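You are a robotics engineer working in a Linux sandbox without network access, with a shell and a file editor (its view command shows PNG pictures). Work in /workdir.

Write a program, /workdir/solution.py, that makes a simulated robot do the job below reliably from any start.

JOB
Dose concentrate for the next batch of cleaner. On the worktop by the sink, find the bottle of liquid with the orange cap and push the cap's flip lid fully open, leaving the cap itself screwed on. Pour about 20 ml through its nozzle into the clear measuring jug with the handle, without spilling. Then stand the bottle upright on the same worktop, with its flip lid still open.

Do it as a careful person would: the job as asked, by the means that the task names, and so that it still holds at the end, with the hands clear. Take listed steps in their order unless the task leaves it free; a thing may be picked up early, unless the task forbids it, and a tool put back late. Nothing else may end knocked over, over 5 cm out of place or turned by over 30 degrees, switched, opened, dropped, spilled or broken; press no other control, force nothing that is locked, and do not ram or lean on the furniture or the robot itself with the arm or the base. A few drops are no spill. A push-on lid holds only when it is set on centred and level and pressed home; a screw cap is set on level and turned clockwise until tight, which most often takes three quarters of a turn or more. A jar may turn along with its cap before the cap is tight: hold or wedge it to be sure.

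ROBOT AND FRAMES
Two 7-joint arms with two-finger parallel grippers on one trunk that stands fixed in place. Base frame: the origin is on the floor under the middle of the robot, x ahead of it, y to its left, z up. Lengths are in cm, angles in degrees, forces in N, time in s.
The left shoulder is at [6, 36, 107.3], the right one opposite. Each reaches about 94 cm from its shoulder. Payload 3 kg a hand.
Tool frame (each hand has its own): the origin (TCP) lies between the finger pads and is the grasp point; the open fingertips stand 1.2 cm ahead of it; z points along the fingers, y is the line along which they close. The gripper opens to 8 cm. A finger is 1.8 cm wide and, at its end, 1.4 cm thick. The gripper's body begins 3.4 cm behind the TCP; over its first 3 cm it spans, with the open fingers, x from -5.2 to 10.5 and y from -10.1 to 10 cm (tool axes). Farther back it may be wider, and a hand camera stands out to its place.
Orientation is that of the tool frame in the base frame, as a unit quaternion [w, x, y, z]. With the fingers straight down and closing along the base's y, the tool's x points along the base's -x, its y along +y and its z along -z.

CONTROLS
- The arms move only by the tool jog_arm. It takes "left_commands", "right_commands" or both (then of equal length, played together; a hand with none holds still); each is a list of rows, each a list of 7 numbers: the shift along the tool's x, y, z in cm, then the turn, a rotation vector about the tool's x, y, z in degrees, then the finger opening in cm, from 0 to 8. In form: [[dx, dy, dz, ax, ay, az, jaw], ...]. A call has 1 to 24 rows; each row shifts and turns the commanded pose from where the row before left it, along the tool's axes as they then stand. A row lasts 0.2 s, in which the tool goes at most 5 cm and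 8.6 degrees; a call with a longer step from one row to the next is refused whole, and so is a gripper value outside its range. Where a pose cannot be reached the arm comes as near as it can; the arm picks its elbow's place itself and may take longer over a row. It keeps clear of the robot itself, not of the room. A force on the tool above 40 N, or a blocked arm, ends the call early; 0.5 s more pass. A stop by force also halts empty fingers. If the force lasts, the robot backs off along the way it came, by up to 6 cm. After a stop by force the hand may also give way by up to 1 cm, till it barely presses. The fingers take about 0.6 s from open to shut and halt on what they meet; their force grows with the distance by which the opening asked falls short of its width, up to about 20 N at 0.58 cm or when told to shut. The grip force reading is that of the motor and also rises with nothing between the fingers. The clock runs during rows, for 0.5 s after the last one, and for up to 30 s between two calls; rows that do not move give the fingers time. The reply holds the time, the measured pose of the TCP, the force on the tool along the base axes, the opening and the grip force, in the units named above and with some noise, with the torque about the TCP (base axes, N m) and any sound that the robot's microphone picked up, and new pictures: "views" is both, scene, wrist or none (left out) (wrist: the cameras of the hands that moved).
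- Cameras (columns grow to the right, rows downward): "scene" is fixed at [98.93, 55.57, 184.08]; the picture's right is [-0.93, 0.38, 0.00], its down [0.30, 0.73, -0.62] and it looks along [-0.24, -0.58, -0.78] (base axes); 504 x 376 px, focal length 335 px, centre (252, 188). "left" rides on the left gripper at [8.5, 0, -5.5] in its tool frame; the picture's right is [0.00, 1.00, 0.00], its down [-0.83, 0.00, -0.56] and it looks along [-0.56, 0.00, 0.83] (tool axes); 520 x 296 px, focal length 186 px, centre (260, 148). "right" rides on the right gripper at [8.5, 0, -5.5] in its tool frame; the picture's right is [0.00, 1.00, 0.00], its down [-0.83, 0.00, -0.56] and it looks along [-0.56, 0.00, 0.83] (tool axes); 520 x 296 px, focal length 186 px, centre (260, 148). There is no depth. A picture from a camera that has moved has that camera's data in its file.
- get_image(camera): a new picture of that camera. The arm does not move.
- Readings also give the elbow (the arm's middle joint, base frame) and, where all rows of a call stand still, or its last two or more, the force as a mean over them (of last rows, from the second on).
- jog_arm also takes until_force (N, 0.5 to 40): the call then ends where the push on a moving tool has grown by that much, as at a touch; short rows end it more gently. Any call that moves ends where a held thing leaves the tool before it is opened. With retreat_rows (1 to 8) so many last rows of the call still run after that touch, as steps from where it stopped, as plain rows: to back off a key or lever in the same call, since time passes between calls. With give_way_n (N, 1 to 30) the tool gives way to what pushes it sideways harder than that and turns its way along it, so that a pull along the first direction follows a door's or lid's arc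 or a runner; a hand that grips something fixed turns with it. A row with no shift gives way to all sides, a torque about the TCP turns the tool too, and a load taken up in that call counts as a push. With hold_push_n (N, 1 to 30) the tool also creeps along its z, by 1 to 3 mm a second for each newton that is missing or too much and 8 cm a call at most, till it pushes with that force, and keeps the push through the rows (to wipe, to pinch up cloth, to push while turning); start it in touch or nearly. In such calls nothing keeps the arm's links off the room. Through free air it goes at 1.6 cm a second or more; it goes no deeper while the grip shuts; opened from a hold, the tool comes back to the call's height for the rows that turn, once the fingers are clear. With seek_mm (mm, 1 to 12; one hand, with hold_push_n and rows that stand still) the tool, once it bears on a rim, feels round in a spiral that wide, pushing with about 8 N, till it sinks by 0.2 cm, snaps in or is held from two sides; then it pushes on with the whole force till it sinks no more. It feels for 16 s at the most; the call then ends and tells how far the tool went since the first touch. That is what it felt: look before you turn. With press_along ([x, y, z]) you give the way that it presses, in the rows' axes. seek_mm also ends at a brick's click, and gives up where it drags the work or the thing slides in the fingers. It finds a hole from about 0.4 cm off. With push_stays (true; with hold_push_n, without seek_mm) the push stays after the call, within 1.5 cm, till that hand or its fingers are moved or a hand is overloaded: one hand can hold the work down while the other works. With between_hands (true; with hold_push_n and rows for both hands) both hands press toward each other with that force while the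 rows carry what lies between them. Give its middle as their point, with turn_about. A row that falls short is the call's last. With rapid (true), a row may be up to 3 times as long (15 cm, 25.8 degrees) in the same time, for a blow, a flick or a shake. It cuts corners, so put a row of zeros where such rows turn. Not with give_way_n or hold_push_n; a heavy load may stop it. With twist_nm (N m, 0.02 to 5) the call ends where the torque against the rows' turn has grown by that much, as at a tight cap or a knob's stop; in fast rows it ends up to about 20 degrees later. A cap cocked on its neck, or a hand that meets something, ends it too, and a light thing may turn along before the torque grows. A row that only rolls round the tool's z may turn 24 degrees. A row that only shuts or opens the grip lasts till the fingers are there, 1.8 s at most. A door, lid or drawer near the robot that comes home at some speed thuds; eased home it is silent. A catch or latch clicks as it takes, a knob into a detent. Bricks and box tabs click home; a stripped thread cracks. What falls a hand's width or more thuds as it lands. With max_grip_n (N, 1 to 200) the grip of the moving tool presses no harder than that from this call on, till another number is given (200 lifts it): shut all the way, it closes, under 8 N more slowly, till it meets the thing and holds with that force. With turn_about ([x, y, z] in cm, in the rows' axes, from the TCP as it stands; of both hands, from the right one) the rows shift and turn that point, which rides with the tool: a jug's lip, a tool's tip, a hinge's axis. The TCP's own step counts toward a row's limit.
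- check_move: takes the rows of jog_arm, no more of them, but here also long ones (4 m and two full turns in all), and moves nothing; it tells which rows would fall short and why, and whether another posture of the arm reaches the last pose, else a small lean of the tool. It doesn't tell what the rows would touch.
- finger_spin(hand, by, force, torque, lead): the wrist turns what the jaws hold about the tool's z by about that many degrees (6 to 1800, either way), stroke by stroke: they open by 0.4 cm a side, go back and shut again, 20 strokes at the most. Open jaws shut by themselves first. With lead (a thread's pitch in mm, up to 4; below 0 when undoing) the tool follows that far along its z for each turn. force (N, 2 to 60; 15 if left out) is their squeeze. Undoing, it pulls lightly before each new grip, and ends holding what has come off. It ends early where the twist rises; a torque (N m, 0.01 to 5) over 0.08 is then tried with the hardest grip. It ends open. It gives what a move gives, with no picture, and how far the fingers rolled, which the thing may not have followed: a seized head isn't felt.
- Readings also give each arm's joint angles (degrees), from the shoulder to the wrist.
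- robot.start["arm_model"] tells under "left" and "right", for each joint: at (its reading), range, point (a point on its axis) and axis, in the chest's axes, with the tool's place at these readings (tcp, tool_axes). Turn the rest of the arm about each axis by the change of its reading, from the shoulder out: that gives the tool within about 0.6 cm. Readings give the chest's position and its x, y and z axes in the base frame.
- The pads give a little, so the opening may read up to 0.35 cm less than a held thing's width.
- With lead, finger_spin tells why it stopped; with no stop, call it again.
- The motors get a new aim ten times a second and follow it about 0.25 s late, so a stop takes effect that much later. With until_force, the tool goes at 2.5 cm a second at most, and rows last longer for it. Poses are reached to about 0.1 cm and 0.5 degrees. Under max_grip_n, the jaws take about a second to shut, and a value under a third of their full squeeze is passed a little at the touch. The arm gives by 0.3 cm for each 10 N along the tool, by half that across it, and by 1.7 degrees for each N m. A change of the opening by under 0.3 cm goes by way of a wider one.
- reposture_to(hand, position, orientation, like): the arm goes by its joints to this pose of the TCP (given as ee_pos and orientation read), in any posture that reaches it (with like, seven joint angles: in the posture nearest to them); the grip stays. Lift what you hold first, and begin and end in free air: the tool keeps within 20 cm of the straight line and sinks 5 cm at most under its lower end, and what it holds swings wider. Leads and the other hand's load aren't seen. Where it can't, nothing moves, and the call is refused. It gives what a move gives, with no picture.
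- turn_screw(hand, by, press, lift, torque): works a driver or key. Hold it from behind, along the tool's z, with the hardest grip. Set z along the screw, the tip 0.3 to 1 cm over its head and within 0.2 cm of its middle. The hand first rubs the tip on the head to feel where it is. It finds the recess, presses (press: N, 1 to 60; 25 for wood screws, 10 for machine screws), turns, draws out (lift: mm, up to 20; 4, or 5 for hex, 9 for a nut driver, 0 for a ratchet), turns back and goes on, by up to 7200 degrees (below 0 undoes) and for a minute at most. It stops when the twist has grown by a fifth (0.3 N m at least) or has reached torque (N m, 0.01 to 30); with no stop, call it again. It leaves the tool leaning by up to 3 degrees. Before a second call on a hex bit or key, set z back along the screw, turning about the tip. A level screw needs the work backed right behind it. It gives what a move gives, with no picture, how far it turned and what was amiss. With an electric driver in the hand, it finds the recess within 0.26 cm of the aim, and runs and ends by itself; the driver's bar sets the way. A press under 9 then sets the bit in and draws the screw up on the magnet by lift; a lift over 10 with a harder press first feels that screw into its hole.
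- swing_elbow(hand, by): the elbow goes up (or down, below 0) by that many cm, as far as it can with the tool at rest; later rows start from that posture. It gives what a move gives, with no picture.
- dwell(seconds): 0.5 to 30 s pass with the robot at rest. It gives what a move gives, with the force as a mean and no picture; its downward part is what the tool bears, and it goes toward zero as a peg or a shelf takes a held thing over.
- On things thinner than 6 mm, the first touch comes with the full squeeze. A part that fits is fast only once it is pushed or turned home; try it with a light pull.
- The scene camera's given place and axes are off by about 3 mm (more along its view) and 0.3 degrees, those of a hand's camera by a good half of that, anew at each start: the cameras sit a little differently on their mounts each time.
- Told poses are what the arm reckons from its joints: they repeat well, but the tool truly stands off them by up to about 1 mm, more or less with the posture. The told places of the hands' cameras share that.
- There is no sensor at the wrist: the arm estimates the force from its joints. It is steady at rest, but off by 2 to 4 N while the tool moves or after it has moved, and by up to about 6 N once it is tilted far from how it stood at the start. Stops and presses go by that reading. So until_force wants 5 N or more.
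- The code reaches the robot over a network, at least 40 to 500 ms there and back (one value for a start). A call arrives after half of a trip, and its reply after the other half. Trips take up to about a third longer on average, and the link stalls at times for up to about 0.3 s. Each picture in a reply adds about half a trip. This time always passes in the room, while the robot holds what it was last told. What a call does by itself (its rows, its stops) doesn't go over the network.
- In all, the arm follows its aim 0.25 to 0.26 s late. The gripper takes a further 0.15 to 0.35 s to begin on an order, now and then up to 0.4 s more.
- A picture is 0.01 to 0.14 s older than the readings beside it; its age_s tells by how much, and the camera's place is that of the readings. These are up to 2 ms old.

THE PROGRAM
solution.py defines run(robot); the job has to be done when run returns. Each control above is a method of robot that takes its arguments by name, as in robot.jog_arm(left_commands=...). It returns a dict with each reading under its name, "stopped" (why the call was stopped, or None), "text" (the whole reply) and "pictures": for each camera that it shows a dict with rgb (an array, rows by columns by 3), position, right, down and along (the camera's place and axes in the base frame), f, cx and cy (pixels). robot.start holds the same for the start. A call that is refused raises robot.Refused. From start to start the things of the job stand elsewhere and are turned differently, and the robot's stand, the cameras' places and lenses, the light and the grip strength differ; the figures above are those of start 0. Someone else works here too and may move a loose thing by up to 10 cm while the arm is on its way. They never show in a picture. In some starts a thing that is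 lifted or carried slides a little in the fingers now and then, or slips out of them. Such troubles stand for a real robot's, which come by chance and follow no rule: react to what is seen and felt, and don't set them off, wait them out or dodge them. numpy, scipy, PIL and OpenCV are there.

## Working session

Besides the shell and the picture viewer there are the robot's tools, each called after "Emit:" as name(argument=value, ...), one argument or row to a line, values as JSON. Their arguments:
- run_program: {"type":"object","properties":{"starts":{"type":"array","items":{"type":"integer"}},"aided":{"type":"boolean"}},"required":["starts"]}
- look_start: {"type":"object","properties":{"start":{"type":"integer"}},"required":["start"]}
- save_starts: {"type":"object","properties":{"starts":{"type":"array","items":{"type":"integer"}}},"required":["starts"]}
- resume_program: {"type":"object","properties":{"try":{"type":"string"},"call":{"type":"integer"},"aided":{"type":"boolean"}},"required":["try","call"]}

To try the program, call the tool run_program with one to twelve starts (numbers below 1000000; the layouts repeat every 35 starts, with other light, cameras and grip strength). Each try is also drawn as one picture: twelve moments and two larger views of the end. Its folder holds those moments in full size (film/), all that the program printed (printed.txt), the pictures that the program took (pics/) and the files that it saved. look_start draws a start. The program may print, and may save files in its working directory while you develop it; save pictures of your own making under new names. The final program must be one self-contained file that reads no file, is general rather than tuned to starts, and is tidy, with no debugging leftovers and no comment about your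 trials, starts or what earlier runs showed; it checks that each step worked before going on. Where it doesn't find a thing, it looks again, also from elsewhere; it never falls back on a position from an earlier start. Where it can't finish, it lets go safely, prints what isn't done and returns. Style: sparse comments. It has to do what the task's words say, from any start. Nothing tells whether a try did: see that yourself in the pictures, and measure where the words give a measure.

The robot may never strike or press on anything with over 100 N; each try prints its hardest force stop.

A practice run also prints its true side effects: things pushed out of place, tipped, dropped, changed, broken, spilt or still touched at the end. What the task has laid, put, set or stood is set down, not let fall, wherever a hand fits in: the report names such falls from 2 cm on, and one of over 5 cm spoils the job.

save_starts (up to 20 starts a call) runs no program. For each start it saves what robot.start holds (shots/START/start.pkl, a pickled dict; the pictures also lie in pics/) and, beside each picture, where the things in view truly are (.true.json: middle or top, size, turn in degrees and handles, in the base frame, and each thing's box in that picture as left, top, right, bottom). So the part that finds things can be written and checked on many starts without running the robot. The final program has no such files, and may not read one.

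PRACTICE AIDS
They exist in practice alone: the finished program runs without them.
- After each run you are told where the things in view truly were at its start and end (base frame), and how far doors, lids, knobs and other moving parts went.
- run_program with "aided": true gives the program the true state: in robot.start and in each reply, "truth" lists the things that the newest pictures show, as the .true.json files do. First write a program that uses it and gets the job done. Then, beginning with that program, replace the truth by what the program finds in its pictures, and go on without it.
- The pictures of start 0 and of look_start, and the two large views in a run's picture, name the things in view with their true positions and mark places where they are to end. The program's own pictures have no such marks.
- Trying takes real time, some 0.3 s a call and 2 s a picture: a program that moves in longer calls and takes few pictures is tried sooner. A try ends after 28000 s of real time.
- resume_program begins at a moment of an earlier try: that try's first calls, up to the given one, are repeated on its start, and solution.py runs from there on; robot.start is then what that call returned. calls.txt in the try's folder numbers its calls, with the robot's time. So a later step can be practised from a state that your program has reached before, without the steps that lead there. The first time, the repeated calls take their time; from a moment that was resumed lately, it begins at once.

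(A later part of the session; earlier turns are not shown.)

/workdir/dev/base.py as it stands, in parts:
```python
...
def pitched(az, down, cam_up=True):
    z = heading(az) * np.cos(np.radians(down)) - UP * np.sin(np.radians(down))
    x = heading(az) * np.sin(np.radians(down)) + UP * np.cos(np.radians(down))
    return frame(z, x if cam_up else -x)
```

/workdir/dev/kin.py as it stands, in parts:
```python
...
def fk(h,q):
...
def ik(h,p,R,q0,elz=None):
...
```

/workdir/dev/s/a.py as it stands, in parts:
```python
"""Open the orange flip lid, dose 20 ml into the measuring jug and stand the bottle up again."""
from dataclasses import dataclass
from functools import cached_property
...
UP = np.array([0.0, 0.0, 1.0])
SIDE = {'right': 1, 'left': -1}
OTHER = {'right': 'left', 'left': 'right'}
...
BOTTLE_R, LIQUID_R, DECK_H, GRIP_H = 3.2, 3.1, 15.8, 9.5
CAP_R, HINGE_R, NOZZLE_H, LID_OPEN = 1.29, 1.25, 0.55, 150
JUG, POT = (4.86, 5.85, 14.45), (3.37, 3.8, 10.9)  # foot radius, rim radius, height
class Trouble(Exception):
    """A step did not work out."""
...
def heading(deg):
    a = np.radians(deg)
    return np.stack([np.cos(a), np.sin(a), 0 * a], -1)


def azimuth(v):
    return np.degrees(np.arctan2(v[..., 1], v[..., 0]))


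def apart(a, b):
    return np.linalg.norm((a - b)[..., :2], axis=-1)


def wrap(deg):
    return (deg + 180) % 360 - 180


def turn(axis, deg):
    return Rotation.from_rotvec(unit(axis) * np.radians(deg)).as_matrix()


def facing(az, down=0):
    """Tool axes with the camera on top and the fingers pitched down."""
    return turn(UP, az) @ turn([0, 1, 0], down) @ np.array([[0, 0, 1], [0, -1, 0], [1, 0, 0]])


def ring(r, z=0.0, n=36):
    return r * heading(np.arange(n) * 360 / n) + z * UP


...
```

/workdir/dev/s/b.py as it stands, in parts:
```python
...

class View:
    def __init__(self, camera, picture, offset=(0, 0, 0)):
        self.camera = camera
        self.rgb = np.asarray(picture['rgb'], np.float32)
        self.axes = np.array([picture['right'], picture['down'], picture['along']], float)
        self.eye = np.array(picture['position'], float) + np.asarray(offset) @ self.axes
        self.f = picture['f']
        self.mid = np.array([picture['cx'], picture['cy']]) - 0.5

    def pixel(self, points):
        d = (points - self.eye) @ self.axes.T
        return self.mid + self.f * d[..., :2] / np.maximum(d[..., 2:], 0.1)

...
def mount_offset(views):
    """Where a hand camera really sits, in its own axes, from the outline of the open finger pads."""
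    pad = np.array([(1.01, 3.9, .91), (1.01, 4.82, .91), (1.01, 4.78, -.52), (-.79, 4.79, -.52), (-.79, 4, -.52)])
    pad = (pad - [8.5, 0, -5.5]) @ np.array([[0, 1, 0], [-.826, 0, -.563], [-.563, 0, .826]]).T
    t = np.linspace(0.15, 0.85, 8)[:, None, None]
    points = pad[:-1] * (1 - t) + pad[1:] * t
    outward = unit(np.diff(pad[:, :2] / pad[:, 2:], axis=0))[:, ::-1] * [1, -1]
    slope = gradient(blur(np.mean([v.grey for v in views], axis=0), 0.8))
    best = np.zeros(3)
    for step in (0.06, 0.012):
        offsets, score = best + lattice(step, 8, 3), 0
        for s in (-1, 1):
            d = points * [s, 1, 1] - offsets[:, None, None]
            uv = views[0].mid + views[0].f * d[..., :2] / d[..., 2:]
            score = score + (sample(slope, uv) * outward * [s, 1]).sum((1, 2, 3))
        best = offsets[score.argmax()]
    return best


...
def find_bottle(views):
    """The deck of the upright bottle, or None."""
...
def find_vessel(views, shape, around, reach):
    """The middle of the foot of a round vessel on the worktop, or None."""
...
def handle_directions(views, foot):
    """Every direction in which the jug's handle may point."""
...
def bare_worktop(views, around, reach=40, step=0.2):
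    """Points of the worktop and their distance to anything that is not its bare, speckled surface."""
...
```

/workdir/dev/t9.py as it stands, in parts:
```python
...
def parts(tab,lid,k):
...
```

View /workdir/pics/m5.png

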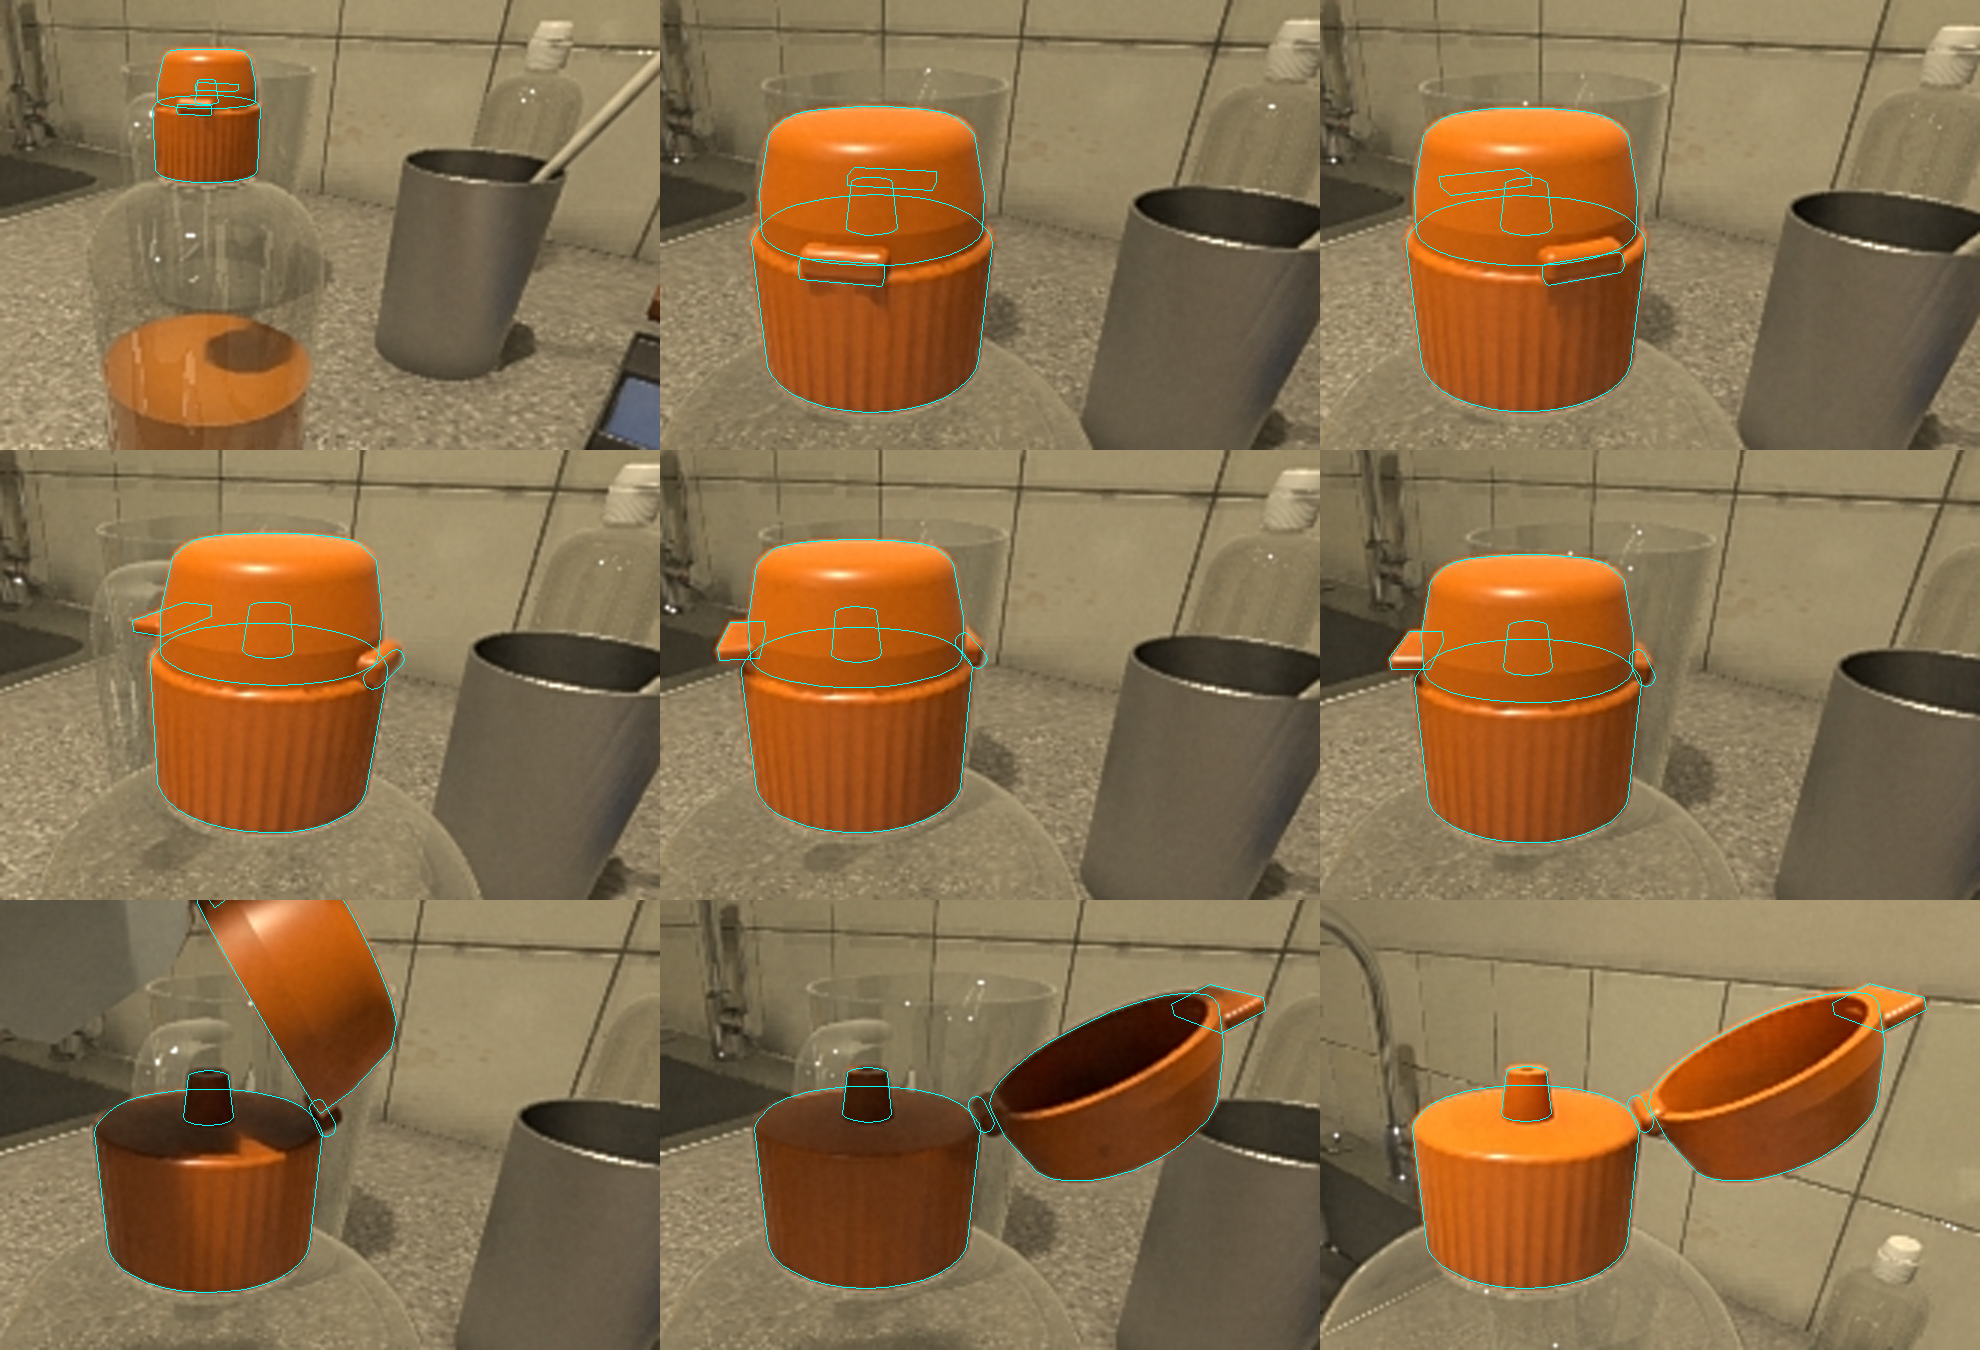

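```bash
cd /workdir/dev; python - <<'E'
s=open('s/a.py').read()
s=s.replace('CAP_R, HINGE_R, NOZZLE_H, LID_OPEN = 1.29, 1.25, 0.55, 150','CAP_R, NOZZLE_H, LID_OPEN = 1.255, 0.5, 150')
s=s.replace('from dataclasses','import copy\nfrom dataclasses')
open('s/a.py','w').write(s)
s=open('s/b.py').read()
s=s.replace('''    def pixel(self, points):''','''    def in_hand(self):
        """The same view from a hand that stands level at the origin, pointing along x."""
        view = copy.copy(self)
        view.axes = CAMERA_AXES @ facing(0).T
        view.eye = facing(0) @ CAMERA_AT + self.offset @ view.axes
        return view

    def pixel(self, points):''')
s=s.replace("self.camera = camera\n","self.camera, self.offset = camera, np.asarray(offset)\n").replace("+ np.asarray(offset) @ self.axes","+ self.offset @ self.axes")
s=s.replace("(pad - [8.5, 0, -5.5]) @ np.array([[0, 1, 0], [-.826, 0, -.563], [-.563, 0, .826]]).T","(pad - CAMERA_AT) @ CAMERA_AXES.T")
s=s.replace("class View:","CAMERA_AT = np.array([8.5, 0, -5.5])\nCAMERA_AXES = np.array([[0, 1, 0], [-0.826, 0, -0.563], [-0.563, 0, 0.826]])\n\n\nclass View:")
open('s/b.py','w').write(s)
E
cat > s/c.py <<'E'
@dataclass
class Cap:
    deck: np.ndarray
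    tab: float  # direction of the closed lid's tab; None where the outline does not tell
    lid: float


def cap_parts(tab, lid):
    pivot = np.array([-CAP_R, 0, 0.06])
    base = np.vstack([ring(CAP_R, -1.44), ring(CAP_R, -0.05), ring(CAP_R - 0.1, 0.04)])
    nozzle = np.vstack([ring(0.27, 0, 12), ring(0.21, NOZZLE_H, 12)])
    hinge = np.vstack([ring(0.09, y, 12)[:, [0, 2, 1]] for y in (-0.36, 0.36)]) + pivot
    dome = np.vstack([ring(1.14, 0.08), ring(1.12, 0.45), ring(0.98, 0.95), ring(0.83, 1.07)])
    lip = np.array([(x, y, z) for x in (1, 1.39) for y in (-0.51, 0.51) for z in (0.18, 0.3)])
    dome, lip = [(part - pivot) @ turn([0, 1, 0], lid) + pivot for part in (dome, lip)]
    yaw = turn(UP, -tab)
    return [part @ yaw for part in (base, nozzle, hinge, dome, lip)]


def outside(view, outline, parts):
    """Signed distance in pixels from each outline point to the image of these convex parts."""
    normals = ring(1, n=72)[:, :2].T
    reach = outline @ normals
    return np.min([(reach - (view.pixel(part) @ normals).max(0)).max(1) for part in parts], axis=0)


def robust_fit(errors, start, **options):
    for scale in (3, 0.5):
        start = least_squares(errors, start, loss='cauchy', f_scale=scale, max_nfev=25, **options).x
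    return start


def fit_cap(view, deck):
    """Fit the cap and its lid to a close, level view. None if it is not about there."""
    outline = view.outline(deck - 0.6 * UP, 0.2)
    lower = outline[outline[:, 1] > view.pixel(deck - 0.2 * UP)[1]]
    if len(lower) < 15:
        return None

    def errors(x):
        return outside(view, outline, [x[:3] + part for part in cap_parts(*x[3:])])

    def cost(x):
        return np.log1p((errors(x) / 0.7) ** 2).sum()

    deck = robust_fit(lambda x: outside(view, lower, [x + cap_parts(0, 0)[0]]), deck)
    tabs = np.arange(0, 360, 10)
    x = min(([*deck, tab, lid] for tab in tabs for lid in range(0, LID_OPEN + 1, 25)), key=cost)
    for _ in range(2):
        x = robust_fit(errors, x, x_scale=[1, 1, 1, 50, 50])
        costs = np.array([cost([*x[:3], x[3] + tab, x[4]]) for tab in tabs])
        x[3] += tabs[costs.argmin()]
    margin = costs[np.abs(wrap(tabs - tabs[costs.argmin()])) > 15].min() - costs.min()
    note('cap', x, margin, np.median(np.abs(errors(x))))
    if np.median(np.abs(errors(x))) > 0.8:
        return None
    return Cap(x[:3], wrap(x[3]) if margin > 6 else None, x[4])


def fit_surface(view, guess):
    """The middle of the liquid's surface from its far edge, or None."""
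    outline = view.outline(guess, 0.1)
    for _ in range(2):
        far = outline[outline[:, 1] < view.pixel(guess)[1] + 8]
        if len(far) < 60:
            return None

        def errors(x):
            return outside(view, far, [x + ring(LIQUID_R, n=120)])

        guess = robust_fit(errors, guess)
    note('surface', guess, np.median(np.abs(errors(guess))))
    return guess if np.median(np.abs(errors(guess))) < 0.8 else None


E
cat > s/d.py <<'E'
# ---------------------------------------------------------------- clearance

# The open hand (tool axes) and the bottle (from its deck) as balls: x, y, z, radius.
HAND = np.array([(0, s * y, z, r) for s in (-1, 1) for y, z, r in
                 ((4.7, 0.5, 0.9), (5.1, -1, 1.1), (5.5, -2.5, 1.1), (8, -5.7, 3), (8, -8, 3), (3, -6.4, 3))]
                + [(-3.8, 0, -6.2, 2.2), (9.1, 0, -6.6, 2.4)] + [(0, 0, z, 5.5) for z in (-13, -17, -21, -25)])
BOTTLE = np.array([(0, 0, -0.7, 1.4), *((0, 0, z, BOTTLE_R) for z in (-4.5, -6, -8, -10, -12, -14.5))])


def shoulder(hand):
    return np.array([6, -36 * SIDE[hand], 107.3])


def bearing(hand, point):
    return azimuth(point - shoulder(hand))


def gap(balls, position, axes, posts):
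    """Least distance from the placed balls to upright posts (x, y, radius, bottom, top)."""
    middles = (position[..., None, :] + balls[:, :3] @ axes.T)[..., None, :]
    flat = apart(middles, posts[:, :3]) - posts[:, 2]
    tall = np.maximum(middles[..., 2] - posts[:, 4], posts[:, 3] - middles[..., 2])
    distance = np.hypot(np.maximum(flat, 0), np.maximum(tall, 0)) + np.minimum(np.maximum(flat, tall), 0)
    return (distance.min(-1) - balls[:, 3]).min(-1)


def beside(deck, az, back=0.0):
    """The pose that holds the standing bottle, or stands back from it."""
    return deck - (DECK_H - GRIP_H) * UP - (0.3 + back) * heading(az), facing(az)


# ---------------------------------------------------------------- moving

class Rig:
    def __init__(self, robot):
        self.robot = robot
        self.now = dict(robot.start)
        self.jaw = dict.fromkeys(SIDE, 8.0)
        self.offset = dict.fromkeys(('scene', *SIDE), np.zeros(3))

    def call(self, control, **arguments):
        try:
            reply = getattr(self.robot, control)(**arguments)
        except self.robot.Refused as refusal:
            raise Trouble(f'a move was refused ({refusal})') from None
        self.now.update(reply)
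        return reply

    def look(self, *cameras):
        return [View(c, self.call('get_image', camera=c)['pictures'][c], self.offset[c]) for c in cameras]

    def pose(self, hand):
        w, x, y, z = self.now[hand + '_orientation']
        return np.array(self.now[hand + '_ee_pos'], float), Rotation.from_quat([x, y, z, w]).as_matrix()

    def rows(self, hand, way, step, swing):
        position, axes = self.pose(hand)
        rows = []
        for goal, goal_axes in way:
            twist = Rotation.from_matrix(axes.T @ goal_axes).as_rotvec()
            n = 1 + int(max(np.linalg.norm(goal - position) / step, np.degrees(np.linalg.norm(twist)) / swing))
            for _ in range(n):
                rows.append(np.r_[axes.T @ (goal - position) / n, np.degrees(twist) / n, self.jaw[hand]].tolist())
                axes = axes @ Rotation.from_rotvec(twist / n).as_matrix()
            position = goal
        return rows

    def move(self, hand, *way, step=3.0, swing=6.0, touch=None):
        """Follow the poses. With touch (N), stop at a contact and tell whether there was one."""
        rows = self.rows(hand, way, step, swing)
        options = {'until_force': touch} if touch else {}
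        for i in range(0, len(rows), 24):
            reply = self.call('jog_arm', **{hand + '_commands': rows[i:i + 24]}, **options)
            if reply['stopped'] and touch:
                return True
            if reply['stopped'] or 'out of reach' in reply['text']:
                raise Trouble(reply['stopped'] or f'the {hand} hand fell short')
        return False

    def reaches(self, hand, *way):
        reply = self.call('check_move', **{hand + '_commands': self.rows(hand, way, 100, 170)})
        note('check', reply['text'][:250])
        return 'would fall short' not in reply['text']

    def grip(self, hand, width):
        self.jaw[hand] = width
        return self.call('jog_arm', **{hand + '_commands': [[0, 0, 0, 0, 0, 0, width]]})[hand + '_width']

    def reposture(self, hand, pose, like):
        x, y, z, w = Rotation.from_matrix(pose[1]).as_quat().tolist()
        reply = self.call('reposture_to', hand=hand, position=pose[0].tolist(), orientation=[w, x, y, z], like=like)
        if reply['stopped']:
            raise Trouble(reply['stopped'])


E
cat > s/e.py <<'E'
# ---------------------------------------------------------------- the job

# Joint angles for working from above and from the side, and where the hand waits in each.
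POSTURES = {'above': ([0, 0, 0, 90, 0, 90, -165], (48, 28, 124, 25, 25)),
            'side': ([-50, 40, 70, 120, 125, 30, 0], (56, 22, 124, 55, 5))}
LOOKOUTS = ((72, 15, 124, 20, 42), (53, 16, 121, 25, 24), (64, 26, 128, 30, 35), (60, 14, 132, 15, 35))


def station(hand, x, y, z, az, down):
    return np.array([x, -SIDE[hand] * y, z], float), facing(SIDE[hand] * az, down)


class Job:
    def __init__(self, robot):
        self.rig = Rig(robot)
        self.posture = dict.fromkeys(SIDE)
        self.holder = self.cap = self.jug = self.pot = self.spot = self.full = None
        self.lifted = False
        self.poured = 0.0

    def park(self, hand, posture=None):
        posture = posture or self.posture[hand]
        like, place = POSTURES[posture]
        if self.posture[hand]:
            self.rig.move(hand, station(hand, *POSTURES[self.posture[hand]][1]), step=4)
        if posture != self.posture[hand]:
            self.rig.reposture(hand, station(hand, *place), like)
            self.posture[hand] = posture

    def look_around(self, lookouts):
        views = []
        for hand in SIDE:
            if hand != self.holder:
                self.park(hand, 'above')
                for place in (*lookouts, POSTURES['above'][1]):
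                    self.rig.move(hand, station(hand, *place), step=4)
                    views += self.rig.look(hand)
        return views + self.rig.look('scene')

    def survey(self):
        rig = self.rig
        first = rig.robot.start['pictures']
        for hand in SIDE:
            self.park(hand, 'above')
            rig.offset[hand] = mount_offset([View(hand, first[hand]), *rig.look(hand)])
        for lookouts in (LOOKOUTS[:2], LOOKOUTS[2:], LOOKOUTS):
            views = self.look_around(lookouts)
            deck = find_bottle(views)
            if deck is None:
                continue
            self.cap = Cap(deck, None, 0)
            self.cells, self.room = bare_worktop(views + [View(h, first[h], rig.offset[h]) for h in SIDE],
                                                 deck - DECK_H * UP)
            self.top = self.cells[0, 2]
            middle = self.cells[self.room > 0].mean(0)
            self.jug, self.pot = (find_vessel(views, shape, middle, 36) for shape in (JUG, POT))
            if self.jug is not None:
                self.handle = handle_directions(views, self.jug)
                return
        raise Trouble('the bottle or the jug was not found')

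    def posts(self):
        """What stands on and beside the worktop, for gap()."""
        posts = [(*self.jug[:2], JUG[1], 0, JUG[2])]
        posts += [(*(self.jug + r * heading(az))[:2], 1.3, 0, JUG[2]) for az in self.handle for r in (-5.9, 7.2, 9)]
        if self.pot is not None:  # with the paddle that leans out of it
            posts += [(*self.pot[:2], *size) for size in ((POT[1], 0, POT[2]), (5, 11.5, 14), (7, 14, 18))]
        front, right = self.cells[self.room > 2, :2].min(0) - 2
        posts += [(front + x, right - 6, 6, 0, 100) for x in (23, 30, 37)]  # shelves
        return np.array(posts) + [0, 0, 0, self.top, self.top]

    def best_approach(self, hand, deck):
        """The direction from which the hand gets at the standing bottle best, and the gap it leaves."""
        posts, leads = self.posts(), np.arange(25, 71, 5)
        azs = bearing(hand, deck) + SIDE[hand] * leads
        gaps = np.array([min(gap(HAND, *beside(deck, az, back), posts) for back in (0, 3.5, 7)) for az in azs])
        best = np.argmax(np.minimum(gaps, 3) - 0.03 * np.abs(leads - 42))
        return azs[best], gaps[best]

    def pourer(self):
        far = {hand: apart(self.jug, shoulder(hand)) for hand in SIDE}
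        return 'left' if far['right'] > max(88, far['left'] + 2) else 'right'

    def choose_spot(self):
        """A bare place that both hands reach, with room to turn the bottle."""
        posts = self.posts()

        def cost(deck):
            gaps = [gap(HAND, *beside(deck, bearing('right', deck) + lead), posts) for lead in (30, 43, 57, 70)]
            gaps += [gap(BOTTLE, deck, np.eye(3), posts), self.best_approach(self.pourer(), deck)[1]]
            return max(apart(deck, shoulder(hand)) for hand in SIDE) - 10 * min(*gaps, 3), min(gaps)

        decks = self.cells[self.room > 6] + DECK_H * UP
        decks = [d for d in decks if all(58 < apart(d, shoulder(hand)) < 88 for hand in SIDE)]
        self.spot = min(decks, key=cost, default=None)
        note('spot', self.spot, cost(self.spot), self.pourer())
        if self.spot is None or cost(self.spot)[1] < 0.5:
            raise Trouble('there is no free place to work on the bottle')

    def recheck(self):
        """Look whether the jug and the pot still stand where they did. True if so."""
        views = self.rig.look('scene', *SIDE)
        return True

    def az(self, hand):
        return azimuth(self.rig.pose(hand)[1][:, 2])

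    def see_cap(self, hand):
        cap = fit_cap(*self.rig.look(hand), self.cap.deck)
        if cap is None:
            raise Trouble('the cap is not where it was')
        self.cap = Cap(cap.deck, self.cap.tab if cap.tab is None else cap.tab, cap.lid)
        return cap

    def close_on_bottle(self, hand):
        self.holder = hand
        if abs(self.rig.grip(hand, 0) - 2 * BOTTLE_R) > 0.6:
            raise Trouble('the fingers missed the bottle')

    def take(self, hand):
        rig = self.rig
        self.park(hand, 'side')
        az, room = self.best_approach(hand, self.cap.deck)
        note('take', az, room)
        if room < 0:
            raise Trouble('the hand does not fit beside the bottle')
        position, axes = beside(self.cap.deck, az, 7)
        rig.move(hand, (position + 17 * UP, axes))
        rig.move(hand, (position, axes))
        for back in (4.5, 0):
            self.see_cap(hand)
            rig.move(hand, beside(self.cap.deck, az, back), step=1)
        self.see_cap(hand)
        self.close_on_bottle(hand)

    def let_go(self):
        hand, self.holder = self.holder, None
        self.rig.grip(hand, 8)
        position, axes = self.rig.pose(hand)
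        position = position - 5 * axes[:, 2]
        self.rig.move(hand, (position, axes), step=1)
        self.see_cap(hand)
        self.rig.move(hand, (position + 17 * UP, axes))
        self.park(hand)

    def see_hold(self):
        """Look how the bottle sits in the fingers now."""
        if self.rig.now[self.holder + '_width'] < 2 * BOTTLE_R - 1.5:
            raise Trouble('the bottle slipped out of the fingers')
        view, = self.rig.look(self.holder)
        self.hold = fit_cap(view.in_hand(), self.hold.deck)
        if self.hold is None:
            raise Trouble('the bottle is not in the fingers as it was')
        return view

    def holding(self, deck, tilt, az):
        """The pose that brings the held bottle's deck there."""
        return deck - tilt @ turn(UP, az) @ self.hold.deck, tilt @ facing(az)

    def lift(self, height):
        position, axes = self.rig.pose(self.holder)
        self.hold = Cap(np.array([0.3, 0, DECK_H - GRIP_H]), None, 0)
        self.lifted = True
        self.rig.move(self.holder, (position + 1.5 * UP, axes), step=0.5)
        self.see_hold()
        if height > 1.5:
            self.rig.move(self.holder, (position + height * UP, axes), step=2)
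            self.see_hold()

    def set_down(self, deck, az):
        hand = self.holder
        self.rig.move(hand, self.holding(deck + 1.2 * UP, np.eye(3), az), step=2)
        self.see_hold()
        self.rig.move(hand, self.holding(deck - 0.1 * UP, np.eye(3), az), step=0.15, touch=8)
        self.lifted = False
        self.cap.deck = deck

    def carry_to_spot(self):
        start, az, posts = self.cap.deck, self.az('right'), self.posts()
        goal = np.append(self.spot[:2], start[2])
        end = bearing('right', goal) + 45
        gaps = [min(gap(HAND, *beside(deck, a), posts), gap(BOTTLE, deck, np.eye(3), posts))
                for deck, a in zip(np.linspace(start, goal, 20) + 1.5 * UP, np.linspace(az, end, 20))]
        height = 1.5 if min(gaps) > min(1.2, gaps[0] - 0.1) else JUG[2] + 3
        note('carry', height, min(gaps))
        self.lift(height)
        self.rig.move('right', self.holding(goal + height * UP, np.eye(3), end), step=1.5, swing=3)
        self.set_down(goal, end)
        self.cap.tab = None if self.cap.tab is None else self.cap.tab + end - az
        self.regrip(end - 15)

    def swing(self, az):
        start = self.az('right')
        way = [beside(self.cap.deck, a) for a in np.linspace(start, az, 2 + int(abs(az - start) / 2.5))]
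        self.rig.move('right', *way)

    def regrip(self, az):
        self.rig.grip('right', 8)
        sunk = self.top + 24 - self.rig.now['right_elbow'][2]
        if sunk > 4:
            self.rig.call('swing_elbow', hand='right', by=sunk)
        self.swing(az)
        self.see_cap('right')
        self.close_on_bottle('right')

    def turn_tab(self, goal, slack):
        """Turn the standing bottle, stroke by stroke, till its tab points that way."""
        low, high = bearing('right', self.cap.deck) + np.array([30, 70])
        for _ in range(14):
            need = high - low if self.cap.tab is None else wrap(goal - self.cap.tab)
            if abs(need) < slack:
                return
            stroke = np.clip(need, low - high, high - low)
            start = np.clip(self.az('right'), low - min(stroke, 0), high - max(stroke, 0))
            if abs(start - self.az('right')) > 1:
                self.regrip(start)
            self.swing(start + stroke)
            if self.cap.tab is not None:
                self.cap.tab += stroke
            self.see_cap('right')
        raise Trouble('the tab of the lid could not be turned into place')

    def push_lid(self, effort):
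        """Hook the left fingertips under the tab and sweep the lid round its hinge."""
        rig, deck, out = self.rig, self.cap.deck, heading(self.cap.tab)
        axes = facing(self.cap.tab + 180, 60)
        edge = axes @ [0.9, 0, 1.2]

        def tip(s, h):
            return deck + s * out + h * UP - edge, axes

        def arc(radius, angle):
            s, h, _ = radius * heading(angle)
            return tip(s - CAP_R, h)

        rig.move('left', tip(7, 7))
        rig.move('left', tip(2.4, 2), tip(2.2, -0.7), step=1)
        rig.move('left', tip(0.95 - 0.15 * effort, -0.7), step=0.1, touch=5 + 2 * effort)
        s = (rig.pose('left')[0] + edge - deck) @ out
        note('touch', s, rig.now['left_ft_force'])
        rig.move('left', tip(s, 0.7), step=0.15)
        rig.move('left', *(arc(2.2, a) for a in range(35, 136, 10)), step=0.4)
        rig.move('left', arc(2.7, LID_OPEN + 1 + 4 * effort), step=0.12, touch=7 + 3 * effort)
        note('end', rig.now['left_ft_force'], rig.now['left_joint angles'])
        rig.move('left', tip(-1, 4), tip(7, 7), step=1.5)

    def open_lid(self):
        if self.holder is None:
            self.take('right')
        self.choose_spot()
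        if apart(self.spot, self.cap.deck) > 1:
            self.carry_to_spot()
        self.turn_tab(bearing('right', self.cap.deck) + 120, 5)
        self.regrip(bearing('right', self.cap.deck) + 68)
        self.park('left', 'above')
        self.rig.grip('left', 0)
        for effort in range(4):
            self.see_cap('right')
            self.push_lid(effort)
            if self.see_cap('right').lid > LID_OPEN - 5:
                break
        self.rig.grip('left', 8)
        self.park('left')
        if self.cap.lid < LID_OPEN - 8:
            raise Trouble('the lid did not open fully')

    def tipping(self, az, toward, angles):
        """Poses that tip the bottle with its nozzle low over the near half of the jug."""
        posts, way = self.posts(), []
        nozzles = self.jug - 3 * heading(toward) + (JUG[2] + np.arange(30, 2, -0.1))[:, None] * UP
        for angle in angles:
            tilt = turn(heading(toward + 90), angle)
            decks = nozzles - NOZZLE_H * tilt[:, 2]
            positions, axes = self.holding(decks, tilt, az)
            room = np.minimum(gap(HAND, positions, axes, posts), gap(BOTTLE, decks, tilt, posts))
            free = np.logical_and.accumulate(room > np.interp(angle, (30, 80), (3, 1.3)))
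            way.append((positions[max(free.sum() - 1, 0)], axes))
        return way

    def headroom(self):
        """How far the liquid stands below the deck, with the bottle upright in the hand."""
        self.rig.call('dwell', seconds=1.5)
        view = self.see_hold()
        position, axes = self.rig.pose(self.holder)
        deck = position + axes @ facing(0).T @ self.hold.deck
        cap = fit_cap(view, deck)
        surface = fit_surface(view, deck - 6.5 * UP)
        note('headroom', cap.deck - surface)
        return cap.deck[2] - surface[2]

    def pour(self):
        rig, hand = self.rig, self.pourer()
        if hand != self.holder:
            if hand == 'left':
                self.turn_tab(self.best_approach(hand, self.cap.deck)[0] - 50, 20)
            self.let_go()
            self.take(hand)
        home, home_az = self.cap.deck, self.az(hand)
        self.lift(JUG[2] + 4)
        over = rig.pose(hand)
        ahead, s = bearing(hand, self.jug), SIDE[hand]
        ok = []
        for lead, side in ((40, 90), (40, 75), (30, 75), (50, 90), (30, 90), (30, 60)):
            way = self.tipping(ahead + s * lead, ahead + s * side, np.linspace(0, 140, 11))
            if rig.reaches(hand, *way, *way[-2::-1], over):
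                ok.append((ahead + s * lead, ahead + s * side))
        az, toward = ok[0]
        rig.move(hand, *self.tipping(az, toward, [0]), step=2)
        self.full = self.headroom()
        for T, wait in ((140, 0.5), (140, 20), (120, 20)):
            way = self.tipping(az, toward, np.arange(0, T + 1, 5))
            rig.move(hand, *way[1:15])
            self.see_hold()
            rig.move(hand, *way[15:])
            rig.call('dwell', seconds=wait)
            note('q', rig.now[hand + '_joint angles'])
            rig.look(hand, OTHER[hand])
            rig.move(hand, *way[-2::-1])
            note('POURED', T, wait, (self.headroom() - self.full) * np.pi * LIQUID_R ** 2)
        rig.move(hand, over, step=2)
        self.set_down(home, home_az)
        self.let_go()


def run(robot):
    job = Job(robot)
    job.survey()
    job.open_lid()
    job.pour()
E
cat > s/z.py <<'E'


import pickle
np.set_printoptions(precision=2, suppress=True, linewidth=200)
LOG = open('log.txt', 'w')
TRUTH = {}
COUNT = [0, 0]
def note(*a):
    print(*[round(float(x), 2) if isinstance(x, (float, np.floating)) else x for x in a], file=LOG, flush=True)
_call = Rig.call
def call(self, control, **k):
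    r = _call(self, control, **k)
    COUNT[0] += 1
    for l in r['text'].split('\n'):
        if control != 'check_move' and not l.startswith(('time_s', 'left_', 'right_', 'chest', 'taken', 'right joints allow', 'left joints allow')):
            note('   #', l)
    if control in ('jog_arm', 'reposture_to', 'swing_elbow'):
        h = k.get('hand') or ('left' if 'left_commands' in k else 'right')
        note('  >', COUNT[0], r['time_s'], control[:4], h[0], np.array(r[h + '_ee_pos']).round(1), 'q', np.array(r[h + '_joint angles']).round().astype(int), 'el', round(r[h + '_elbow'][2]), 'F', r[h + '_ft_force'], 'w', r[h + '_width'])
    for t in r.get('truth') or []:
        old = TRUTH.get(t['name'])
        TRUTH[t['name']] = t
        if t != old and t['name'] in ('orange cap', 'measuring jug', 'steel pot', 'flip lid of the concentrate bottle'):
            if 'now' in t and 'lid' in t['name']:
                if not old or old['now'] != t['now']: note('   T lid', t['now'])
            else: note('   T', t['name'], t['centre'], 'tab' if 'cap' in t['name'] else 'yaw', wrap(t['yaw'] - 90 * ('cap' in t['name'])), 'tilt', t.get('tilt'))
    if r.get('pictures'):
        pickle.dump(dict(self.now, offset=self.offset), open('r%03d.pkl' % COUNT[0], 'wb'))
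    return r
Rig.call = call
E
cat > mk.sh <<'E'
cat /workdir/dev/s/[a-z].py > /workdir/solution.py; python -m py_compile /workdir/solution.py
E
sh mk.sh
```

```text
(no output)
```

Emit:
run_program(
  starts=[5],
  aided=true,
)

```text
start 5: the program crashed; ended at 123 s after 57 calls; force stops 0; side effects: concentrate bottle is still touched; picture: runs/011_start5/film.png
truly, at the start (base frame, cm): flip lid of the concentrate bottle middle [75.6, -16.1, 107.3], turned to -0.0 degrees (shut 0.0, open 150.0); concentrate bottle middle [75.6, -16.1, 98.8], turned 163.0 degrees; measuring jug middle [78.4, -0.3, 98.2], turned 10.0 degrees; right sink unit worktop top [85.8, -14.2, 91.0], turned -90.0 degrees; orange cap middle [75.6, -16.1, 106.3], turned 163.0 degrees; black spray head middle [86.6, -68.0, 117.3], turned -90.0 degrees
truly, at the end (base frame, cm): flip lid of the concentrate bottle middle [62.6, -6.9, 107.3], turned to -0.0 degrees (shut 0.0, open 150.0); concentrate bottle middle [62.6, -6.9, 98.8], turned -122.0 degrees; measuring jug middle [78.4, -0.3, 98.2], turned 10.0 degrees; right sink unit worktop top [85.8, -14.2, 91.0], turned -90.0 degrees; orange cap middle [62.6, -6.9, 106.3], turned -122.0 degrees; batch pad middle [72.0, -31.0, 91.4], turned -90.0 degrees; steel pot middle [88.3, -15.0, 96.5], turned 0.0 degrees; stirring paddle middle [88.3, -17.0, 100.1], turned 0.0 degrees; top right sink unit drawer middle [79.5, -17.8, 77.8], slid to 0.0 (shut 0.0, open 47.5); ink pad middle [93.0, -35.0, 91.8], turned -90.0 degrees; second right sink unit drawer middle [79.5, -17.8, 63.5], slid to 0.0 (shut 0.0, open 47.5); empty stock bottle middle [104.3, -13.0, 98.8], turned -70.0 degrees; white cap middle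 [104.3, -13.0, 106.3], turned -70.0 degrees; flip lid of the empty stock bottle middle [104.3, -13.0, 107.3], turned to -0.0 degrees (shut 0.0, open 150.0)
truly, parts that move: flip lid of the concentrate bottle turns from 0 (shut) to 150 (open) degrees: -0 at the start, -0 to -0 on the way, -0 at the end; flip lid of the empty stock bottle turns from 0 (shut) to 150 (open) degrees: -0 at the start, -0 to -0 on the way, -0 at the end; top right sink unit drawer slides from 0 (shut) to 475 (open) mm: 0 at the start, 0 to 0 on the way, 0 at the end; second right sink unit drawer slides from 0 (shut) to 475 (open) mm: 0 at the start, 0 to 0 on the way, 0 at the end
Traceback (most recent call last):
  File "solution.py", line 789, in run
    job.open_lid()
    ~~~~~~~~~~~~^^
  File "solution.py", line 720, in open_lid
    self.push_lid(effort)
    ~~~~~~~~~~~~~^^^^^^^^
  File "solution.py", line 697, in push_lid
    rig.move('left', tip(7, 7))
    ~~~~~~~~^^^^^^^^^^^^^^^^^^^
  File "solution.py", line 443, in move
    raise Trouble(reply['stopped'] or f'the {hand} hand fell short')
<run_path>.Trouble: the left hand fell short
```

```bash
cd /workdir; cut -c1-200 runs/011_start5/log.txt
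```

```text
  > 1 4.5 repo r [ 48. -28. 124.] q [  44  -55  -41  158  -58    9 -154] el 130 F [0.7, 0.1, -1.6] w 7.99
   T lid -0.0
   T measuring jug [78.4, -0.3, 98.2] yaw 10.0 tilt 0
   T orange cap [75.6, -16.1, 106.3] tab 73.0 tilt 0
  > 3 10.6 repo l [ 47.9  28.  124. ] q [  44  -56  -41  158  -59    9 -154] el 130 F [0.0, 0.1, 2.4] w 7.99
  > 5 12.5 jog_ r [ 48.  -28.  124.1] q [  44  -56  -41  158  -58    9 -154] el 130 F [0.7, -0.5, -2.5] w 7.99
  > 6 16.0 jog_ r [ 72.  -15.  124.1] q [ 122   -8 -103  111  -15   20 -173] el 138 F [0.0, 1.2, -3.5] w 7.99
   T steel pot [88.3, -15.0, 96.5] yaw 0.0 tilt 0
  > 8 19.4 jog_ r [ 53.  -16.1 120.9] q [   6  -24    2  149  -57  -18 -130] el 140 F [-1.1, -2.1, -1.5] w 7.99
  > 10 22.7 jog_ r [ 48.  -27.9 124. ] q [  47  -58  -43  157  -65   12 -150] el 129 F [-0.4, -2.9, -2.2] w 7.99
  > 12 24.8 jog_ l [ 48.   27.9 124.1] q [  44  -56  -41  158  -59    9 -154] el 130 F [-0.3, 0.4, 0.8] w 7.99
  > 13 27.8 jog_ l [ 72.   15.  124.1] q [ 123   -8 -104  110  -14   20 -173] el 138 F [-1.5, -0.6, -0.5] w 7.99
  > 15 31.6 jog_ l [ 52.9  16.1 120.9] q [   2  -24    6  148  -60  -20 -126] el 140 F [-1.6, -0.1, 0.0] w 7.99
  > 17 34.2 jog_ l [ 48.   27.9 124. ] q [   6  -32  -16  140 -116  -28  -84] el 138 F [-0.6, -1.0, 0.9] w 7.99
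bottle [ 75.72 -16.03 106.93] 1.05
vessel [77.18 -0.6  90.98] 0.53 0.27
vessel [ 88.28 -14.9   90.98] 0.98 0.4
handle 9.0 0.21
  > 20 41.7 jog_ r [ 48. -28. 124.] q [  47  -58  -43  157  -65   12 -150] el 129 F [-0.6, -1.2, -2.2] w 7.99
  > 21 49.6 repo r [ 56. -22. 124.] q [-106   49  128  140   82   13   58] el 132 F [-2.0, 0.0, -1.1] w 7.99
take 55.98 3.77
  > 22 51.9 jog_ r [ 71.6 -22.2 117.6] q [-72  46  92 116  83  23  46] el 129 F [-1.1, -1.3, -2.2] w 7.99
  > 23 54.2 jog_ r [ 71.6 -22.1 100.6] q [-63  61  77 116  87  26  23] el 121 F [-2.5, -1.0, -1.4] w 7.99
cap [ 75.67 -16.   106.73 263.7    0.62] 0.6 0.13
  > 25 56.8 jog_ r [ 72.9 -20.  100.4] q [-59  62  76 113  88  24  22] el 120 F [-3.7, 0.3, -0.6] w 7.99
cap [ 75.59 -16.06 106.77 266.93  -0.31] 0.86 0.18
  > 27 59.8 jog_ r [ 75.5 -16.3 100.5] q [-51  65  75 106  89  22  21] el 119 F [-1.9, 0.9, -2.2] w 7.99
cap [ 75.6  -16.08 106.75 254.49   0.57] 0.77 0.14
  > 29 63.1 jog_ r [ 75.5 -16.3 100.5] q [-51  64  75 106  88  22  22] el 119 F [-0.9, 1.6, -1.7] w 6.21
spot [ 62.72  -7.03 106.78] (np.float64(41.193685341628665), np.float64(3.807816456727062)) right
carry 1.5 2.67
  > 30 65.8 jog_ r [ 75.5 -16.4 101.9] q [-52  63  76 107  89  22  23] el 120 F [-1.8, -0.8, -5.7] w 6.21
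   T orange cap [75.6, -16.2, 107.7] tab 73.0 tilt 0
cap [  0.18   0.02   6.28 178.6    0.53] 0.13 0.15
  > 32 70.0 jog_ r [ 62.7  -7.2 101.9] q [-55  60  81 123  86  25  24] el 122 F [-2.2, -1.2, -4.9] w 6.21
   T orange cap [62.7, -7.0, 107.8] tab 89.0 tilt 0
  > 33 71.2 jog_ r [ 62.6  -7.2 101.8] q [-55  60  81 123  86  25  24] el 122 F [-1.1, -0.3, -3.4] w 6.21
   T orange cap [62.7, -7.0, 107.6] tab 89.0 tilt 0
cap [  0.17   0.02   6.29 151.93   0.7 ] 4.07 0.2
  > 35 75.2 jog_ r [ 62.7  -7.2 100.5] q [-54  61  79 123  86  26  22] el 121 F [-2.1, -0.6, 2.5] w 6.21
   T orange cap [62.8, -7.0, 106.3] tab 89.0 tilt 0
  > 36 78.0 jog_ r [ 62.7  -7.2 100.5] q [-54  61  79 123  86  26  22] el 121 F [-1.4, -0.9, 1.2] w 7.99
  > 37 80.4 jog_ r [ 62.6  -7.4 100.3] q [-55  61  80 124 123  23 -12] el 121 F [-3.8, 0.4, -2.4] w 7.99
cap [ 62.73  -6.96 106.78 210.31  -0.25] 2.54 0.16
  > 39 83.8 jog_ r [ 62.6  -7.3 100.4] q [-54  61  80 124 123  23 -12] el 121 F [-3.8, 0.2, 1.5] w 6.35
  > 40 88.3 jog_ r [ 62.7  -7.3 100.4] q [-47  58  68 112  52  52  51] el 122 F [-3.3, 0.0, -4.5] w 6.35
   T orange cap [62.7, -6.8, 106.3] tab 129.0 tilt 0
   T orange cap [62.7, -6.9, 106.3] tab 129.0 tilt 0
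cap [ 62.66  -6.88 106.77 247.97   0.47] 1.39 0.12
  > 42 90.9 jog_ r [ 62.7  -7.3 100.5] q [-48  57  68 112  52  52  52] el 122 F [-3.2, -1.1, -1.1] w 7.99
   T orange cap [62.6, -6.8, 106.3] tab 129.0 tilt 0
  > 43 95.3 jog_ r [ 62.6  -7.2 100.4] q [-55  67  82 122 125  19 -17] el 119 F [-0.4, -1.0, -0.6] w 7.99
cap [ 62.62  -6.81 106.78 134.94   0.27] 23.71 0.21
  > 45 98.5 jog_ r [ 62.5  -7.1 100.5] q [-55  67  82 122 125  19 -17] el 119 F [-1.1, 0.0, -0.4] w 6.21
   T orange cap [62.7, -6.9, 106.3] tab 129.0 tilt 0
  > 46 102.9 jog_ r [ 62.7  -7.1 100.5] q [-49  60  71 113  49  50  53] el 121 F [-1.6, -2.7, 0.2] w 6.21
   T orange cap [62.6, -6.8, 106.3] tab 169.0 tilt 0
cap [ 62.62  -6.86 106.76 168.12  -0.15] 22.29 0.15
  > 48 106.9 jog_ r [ 62.5  -7.1 100.5] q [-56  68  82 124  71  21  32] el 118 F [-1.7, -0.7, -1.6] w 6.21
   T orange cap [62.5, -6.8, 106.3] tab 148.0 tilt 0
   T orange cap [62.6, -6.8, 106.3] tab 148.0 tilt 0
cap [ 62.55  -6.83 106.78 146.89  -0.51] 27.3 0.24
  > 50 109.6 jog_ r [ 62.5  -7.1 100.5] q [-56  68  82 124  71  22  32] el 118 F [-1.5, -1.4, -2.0] w 7.99
  > 51 112.6 jog_ r [ 62.6  -7.2 100.5] q [-49  60  71 114  49  48  53] el 121 F [-4.3, -0.3, -2.2] w 7.99
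cap [ 62.57  -6.87 106.79 146.28  -0.65] 23.12 0.15
  > 53 115.8 jog_ r [ 62.6  -7.1 100.5] q [-49  60  71 114  50  48  52] el 121 F [-4.2, -0.3, -1.9] w 6.29
  > 54 117.0 jog_ l [ 48.  28. 124.] q [   6  -32  -16  140 -117  -28  -83] el 138 F [-0.9, -0.2, -0.2] w 7.99
  > 55 118.8 jog_ l [ 48.  28. 124.] q [   6  -32  -16  140 -117  -28  -83] el 138 F [-1.0, -0.5, -0.2] w 0.0
cap [ 62.57  -6.87 106.79 146.7   -0.54] 18.59 0.14
   # left hand out of reach, approached as far as the arm can: row 7 (row 7: joint 5, 6 at its end (1 is at the shoulder); short by 2.0 cm and 3.0 degrees)
  > 57 122.5 jog_ l [ 52.4  10.5 118.4] q [ -18   -8   41  109 -165  -33  -15] el 140 F [-0.1, 0.2, 0.7] w 0.0
```

```bash
cd /workdir/dev; cat > k3.py <<'E'
from kin import *
np.set_printoptions(precision=0,suppress=True,linewidth=200)
for x,y,z,az,dn in((72,15,124,20,42),(72,15,124,18,48),(56,16,128,22,42),(56,16,128,22,48),(58,30,130,20,45),(60,30,130,20,50),(58,30,134,20,45),(55,16,134,22,40),(62,5,108,35,60),(60,12,115,35,60),(66,26,134,20,45)):
    q,e=ik('right',np.array([x,-y,z]),pitched(az,dn),np.array([10,-10,10,110,0,30,-170.]))
    print(x,y,z,az,dn,q,round(e,2),fk('right',q)[2][3])
E
python k3.py
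```

```text
72 15 124 20 42 [   8.    2.   10.  111.    4.   19. -186.] 0.0 [ 15. -33. 139.]
72 15 124 18 48 [   9.    3.    9.  106.   -0.   29. -180.] 0.0 [ 16. -33. 138.]
56 16 128 22 42 [  18.  -26.    4.  134.    4.   24. -183.] 0.0 [ -0. -37. 139.]
56 16 128 22 48 [  16.  -25.    5.  130.    4.   33. -183.] 0.0 [  0. -37. 139.]
58 30 130 20 45 [  17.  -28.  -10.  130.    9.   34. -200.] 0.0 [ -1. -40. 139.]
60 30 130 20 50 [  13.  -23.   -8.  124.   10.   41. -200.] 0.0 [  1. -38. 140.]
58 30 134 20 45 [  15.  -28.   -9.  124.    9.   40. -199.] 0.0 [ -1. -39. 139.]
55 16 134 22 40 [  17.  -29.    4.  128.    4.   30. -183.] 0.0 [ -2. -38. 139.]
62 5 108 35 60 [  13.    4.   16.  123.    5.   23. -190.] 0.0 [ 15. -31. 138.]
60 12 115 35 60 [  16.   -8.    7.  127.   13.   33. -201.] 0.0 [  9. -34. 140.]
66 26 134 20 45 [  11.  -13.   -2.  111.   13.   38. -199.] 0.0 [  7. -36. 140.]
```

```bash
cd /workdir/dev; python - <<'E'
s=open('s/e.py').read()
s=s.replace("([0, 0, 0, 90, 0, 90, -165], (48, 28, 124, 25, 25))","([7, -30, 0, 128, 0, 35, -178], (57, 30, 132, 5, 43))")
s=s.replace("LOOKOUTS = ((72, 15, 124, 20, 42), (53, 16, 121, 25, 24), (64, 26, 128, 30, 35), (60, 14, 132, 15, 35))","LOOKOUTS = ((74, 13, 125, 15, 48), (56, 10, 128, 22, 43), (70, 26, 130, 5, 45), (64, 4, 134, 25, 45))")
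open('s/e.py','w').write(s)
E
sh mk.sh
```

```text
(no output)
```

Emit:
run_program(
  starts=[5],
  aided=true,
)

```text
start 5: the program crashed; ended at 160 s after 79 calls; force stops 0; side effects: concentrate bottle is still touched; picture: runs/012_start5/film.png
truly, at the start (base frame, cm): flip lid of the concentrate bottle middle [75.6, -16.1, 107.3], turned to -0.0 degrees (shut 0.0, open 150.0); concentrate bottle middle [75.6, -16.1, 98.8], turned 163.0 degrees; measuring jug middle [78.4, -0.3, 98.2], turned 10.0 degrees; right sink unit worktop top [85.8, -14.2, 91.0], turned -90.0 degrees; orange cap middle [75.6, -16.1, 106.3], turned 163.0 degrees; black spray head middle [86.6, -68.0, 117.3], turned -90.0 degrees
truly, at the end (base frame, cm): flip lid of the concentrate bottle middle [79.4, -5.7, 125.6], turned to 150.0 degrees (shut 0.0, open 150.0); concentrate bottle middle [78.5, -3.2, 117.4], turned -159.0 degrees; measuring jug middle [78.4, -0.3, 98.2], turned 10.0 degrees; right sink unit worktop top [85.8, -14.2, 91.0], turned -90.0 degrees; orange cap middle [78.5, -3.2, 124.9], turned -159.0 degrees; stirring paddle middle [88.3, -17.0, 100.1], turned 0.0 degrees; steel pot middle [88.3, -15.0, 96.5], turned 0.0 degrees; flip lid of the empty stock bottle middle [104.3, -13.0, 107.3], turned to -0.0 degrees (shut 0.0, open 150.0); white cap middle [104.3, -13.0, 106.3], turned -70.0 degrees; empty stock bottle middle [104.3, -13.0, 98.8], turned -70.0 degrees; batch pad middle [72.0, -31.0, 91.4], turned -90.0 degrees; ink pad middle [93.0, -35.0, 91.8], turned -90.0 degrees
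truly, parts that move: flip lid of the concentrate bottle turns from 0 (shut) to 150 (open) degrees: -0 at the start, -0 to 150 on the way, 150 at the end; flip lid of the empty stock bottle turns from 0 (shut) to 150 (open) degrees: -0 at the start, -0 to -0 on the way, -0 at the end
Traceback (most recent call last):
  File "solution.py", line 790, in run
    job.pour()
    ~~~~~~~~^^
  File "solution.py", line 770, in pour
    self.full = self.headroom()
                ~~~~~~~~~~~~~^^
  File "solution.py", line 749, in headroom
    note('headroom', cap.deck - surface)
                     ^^^^^^^^
AttributeError: 'NoneType' object has no attribute 'deck'
```

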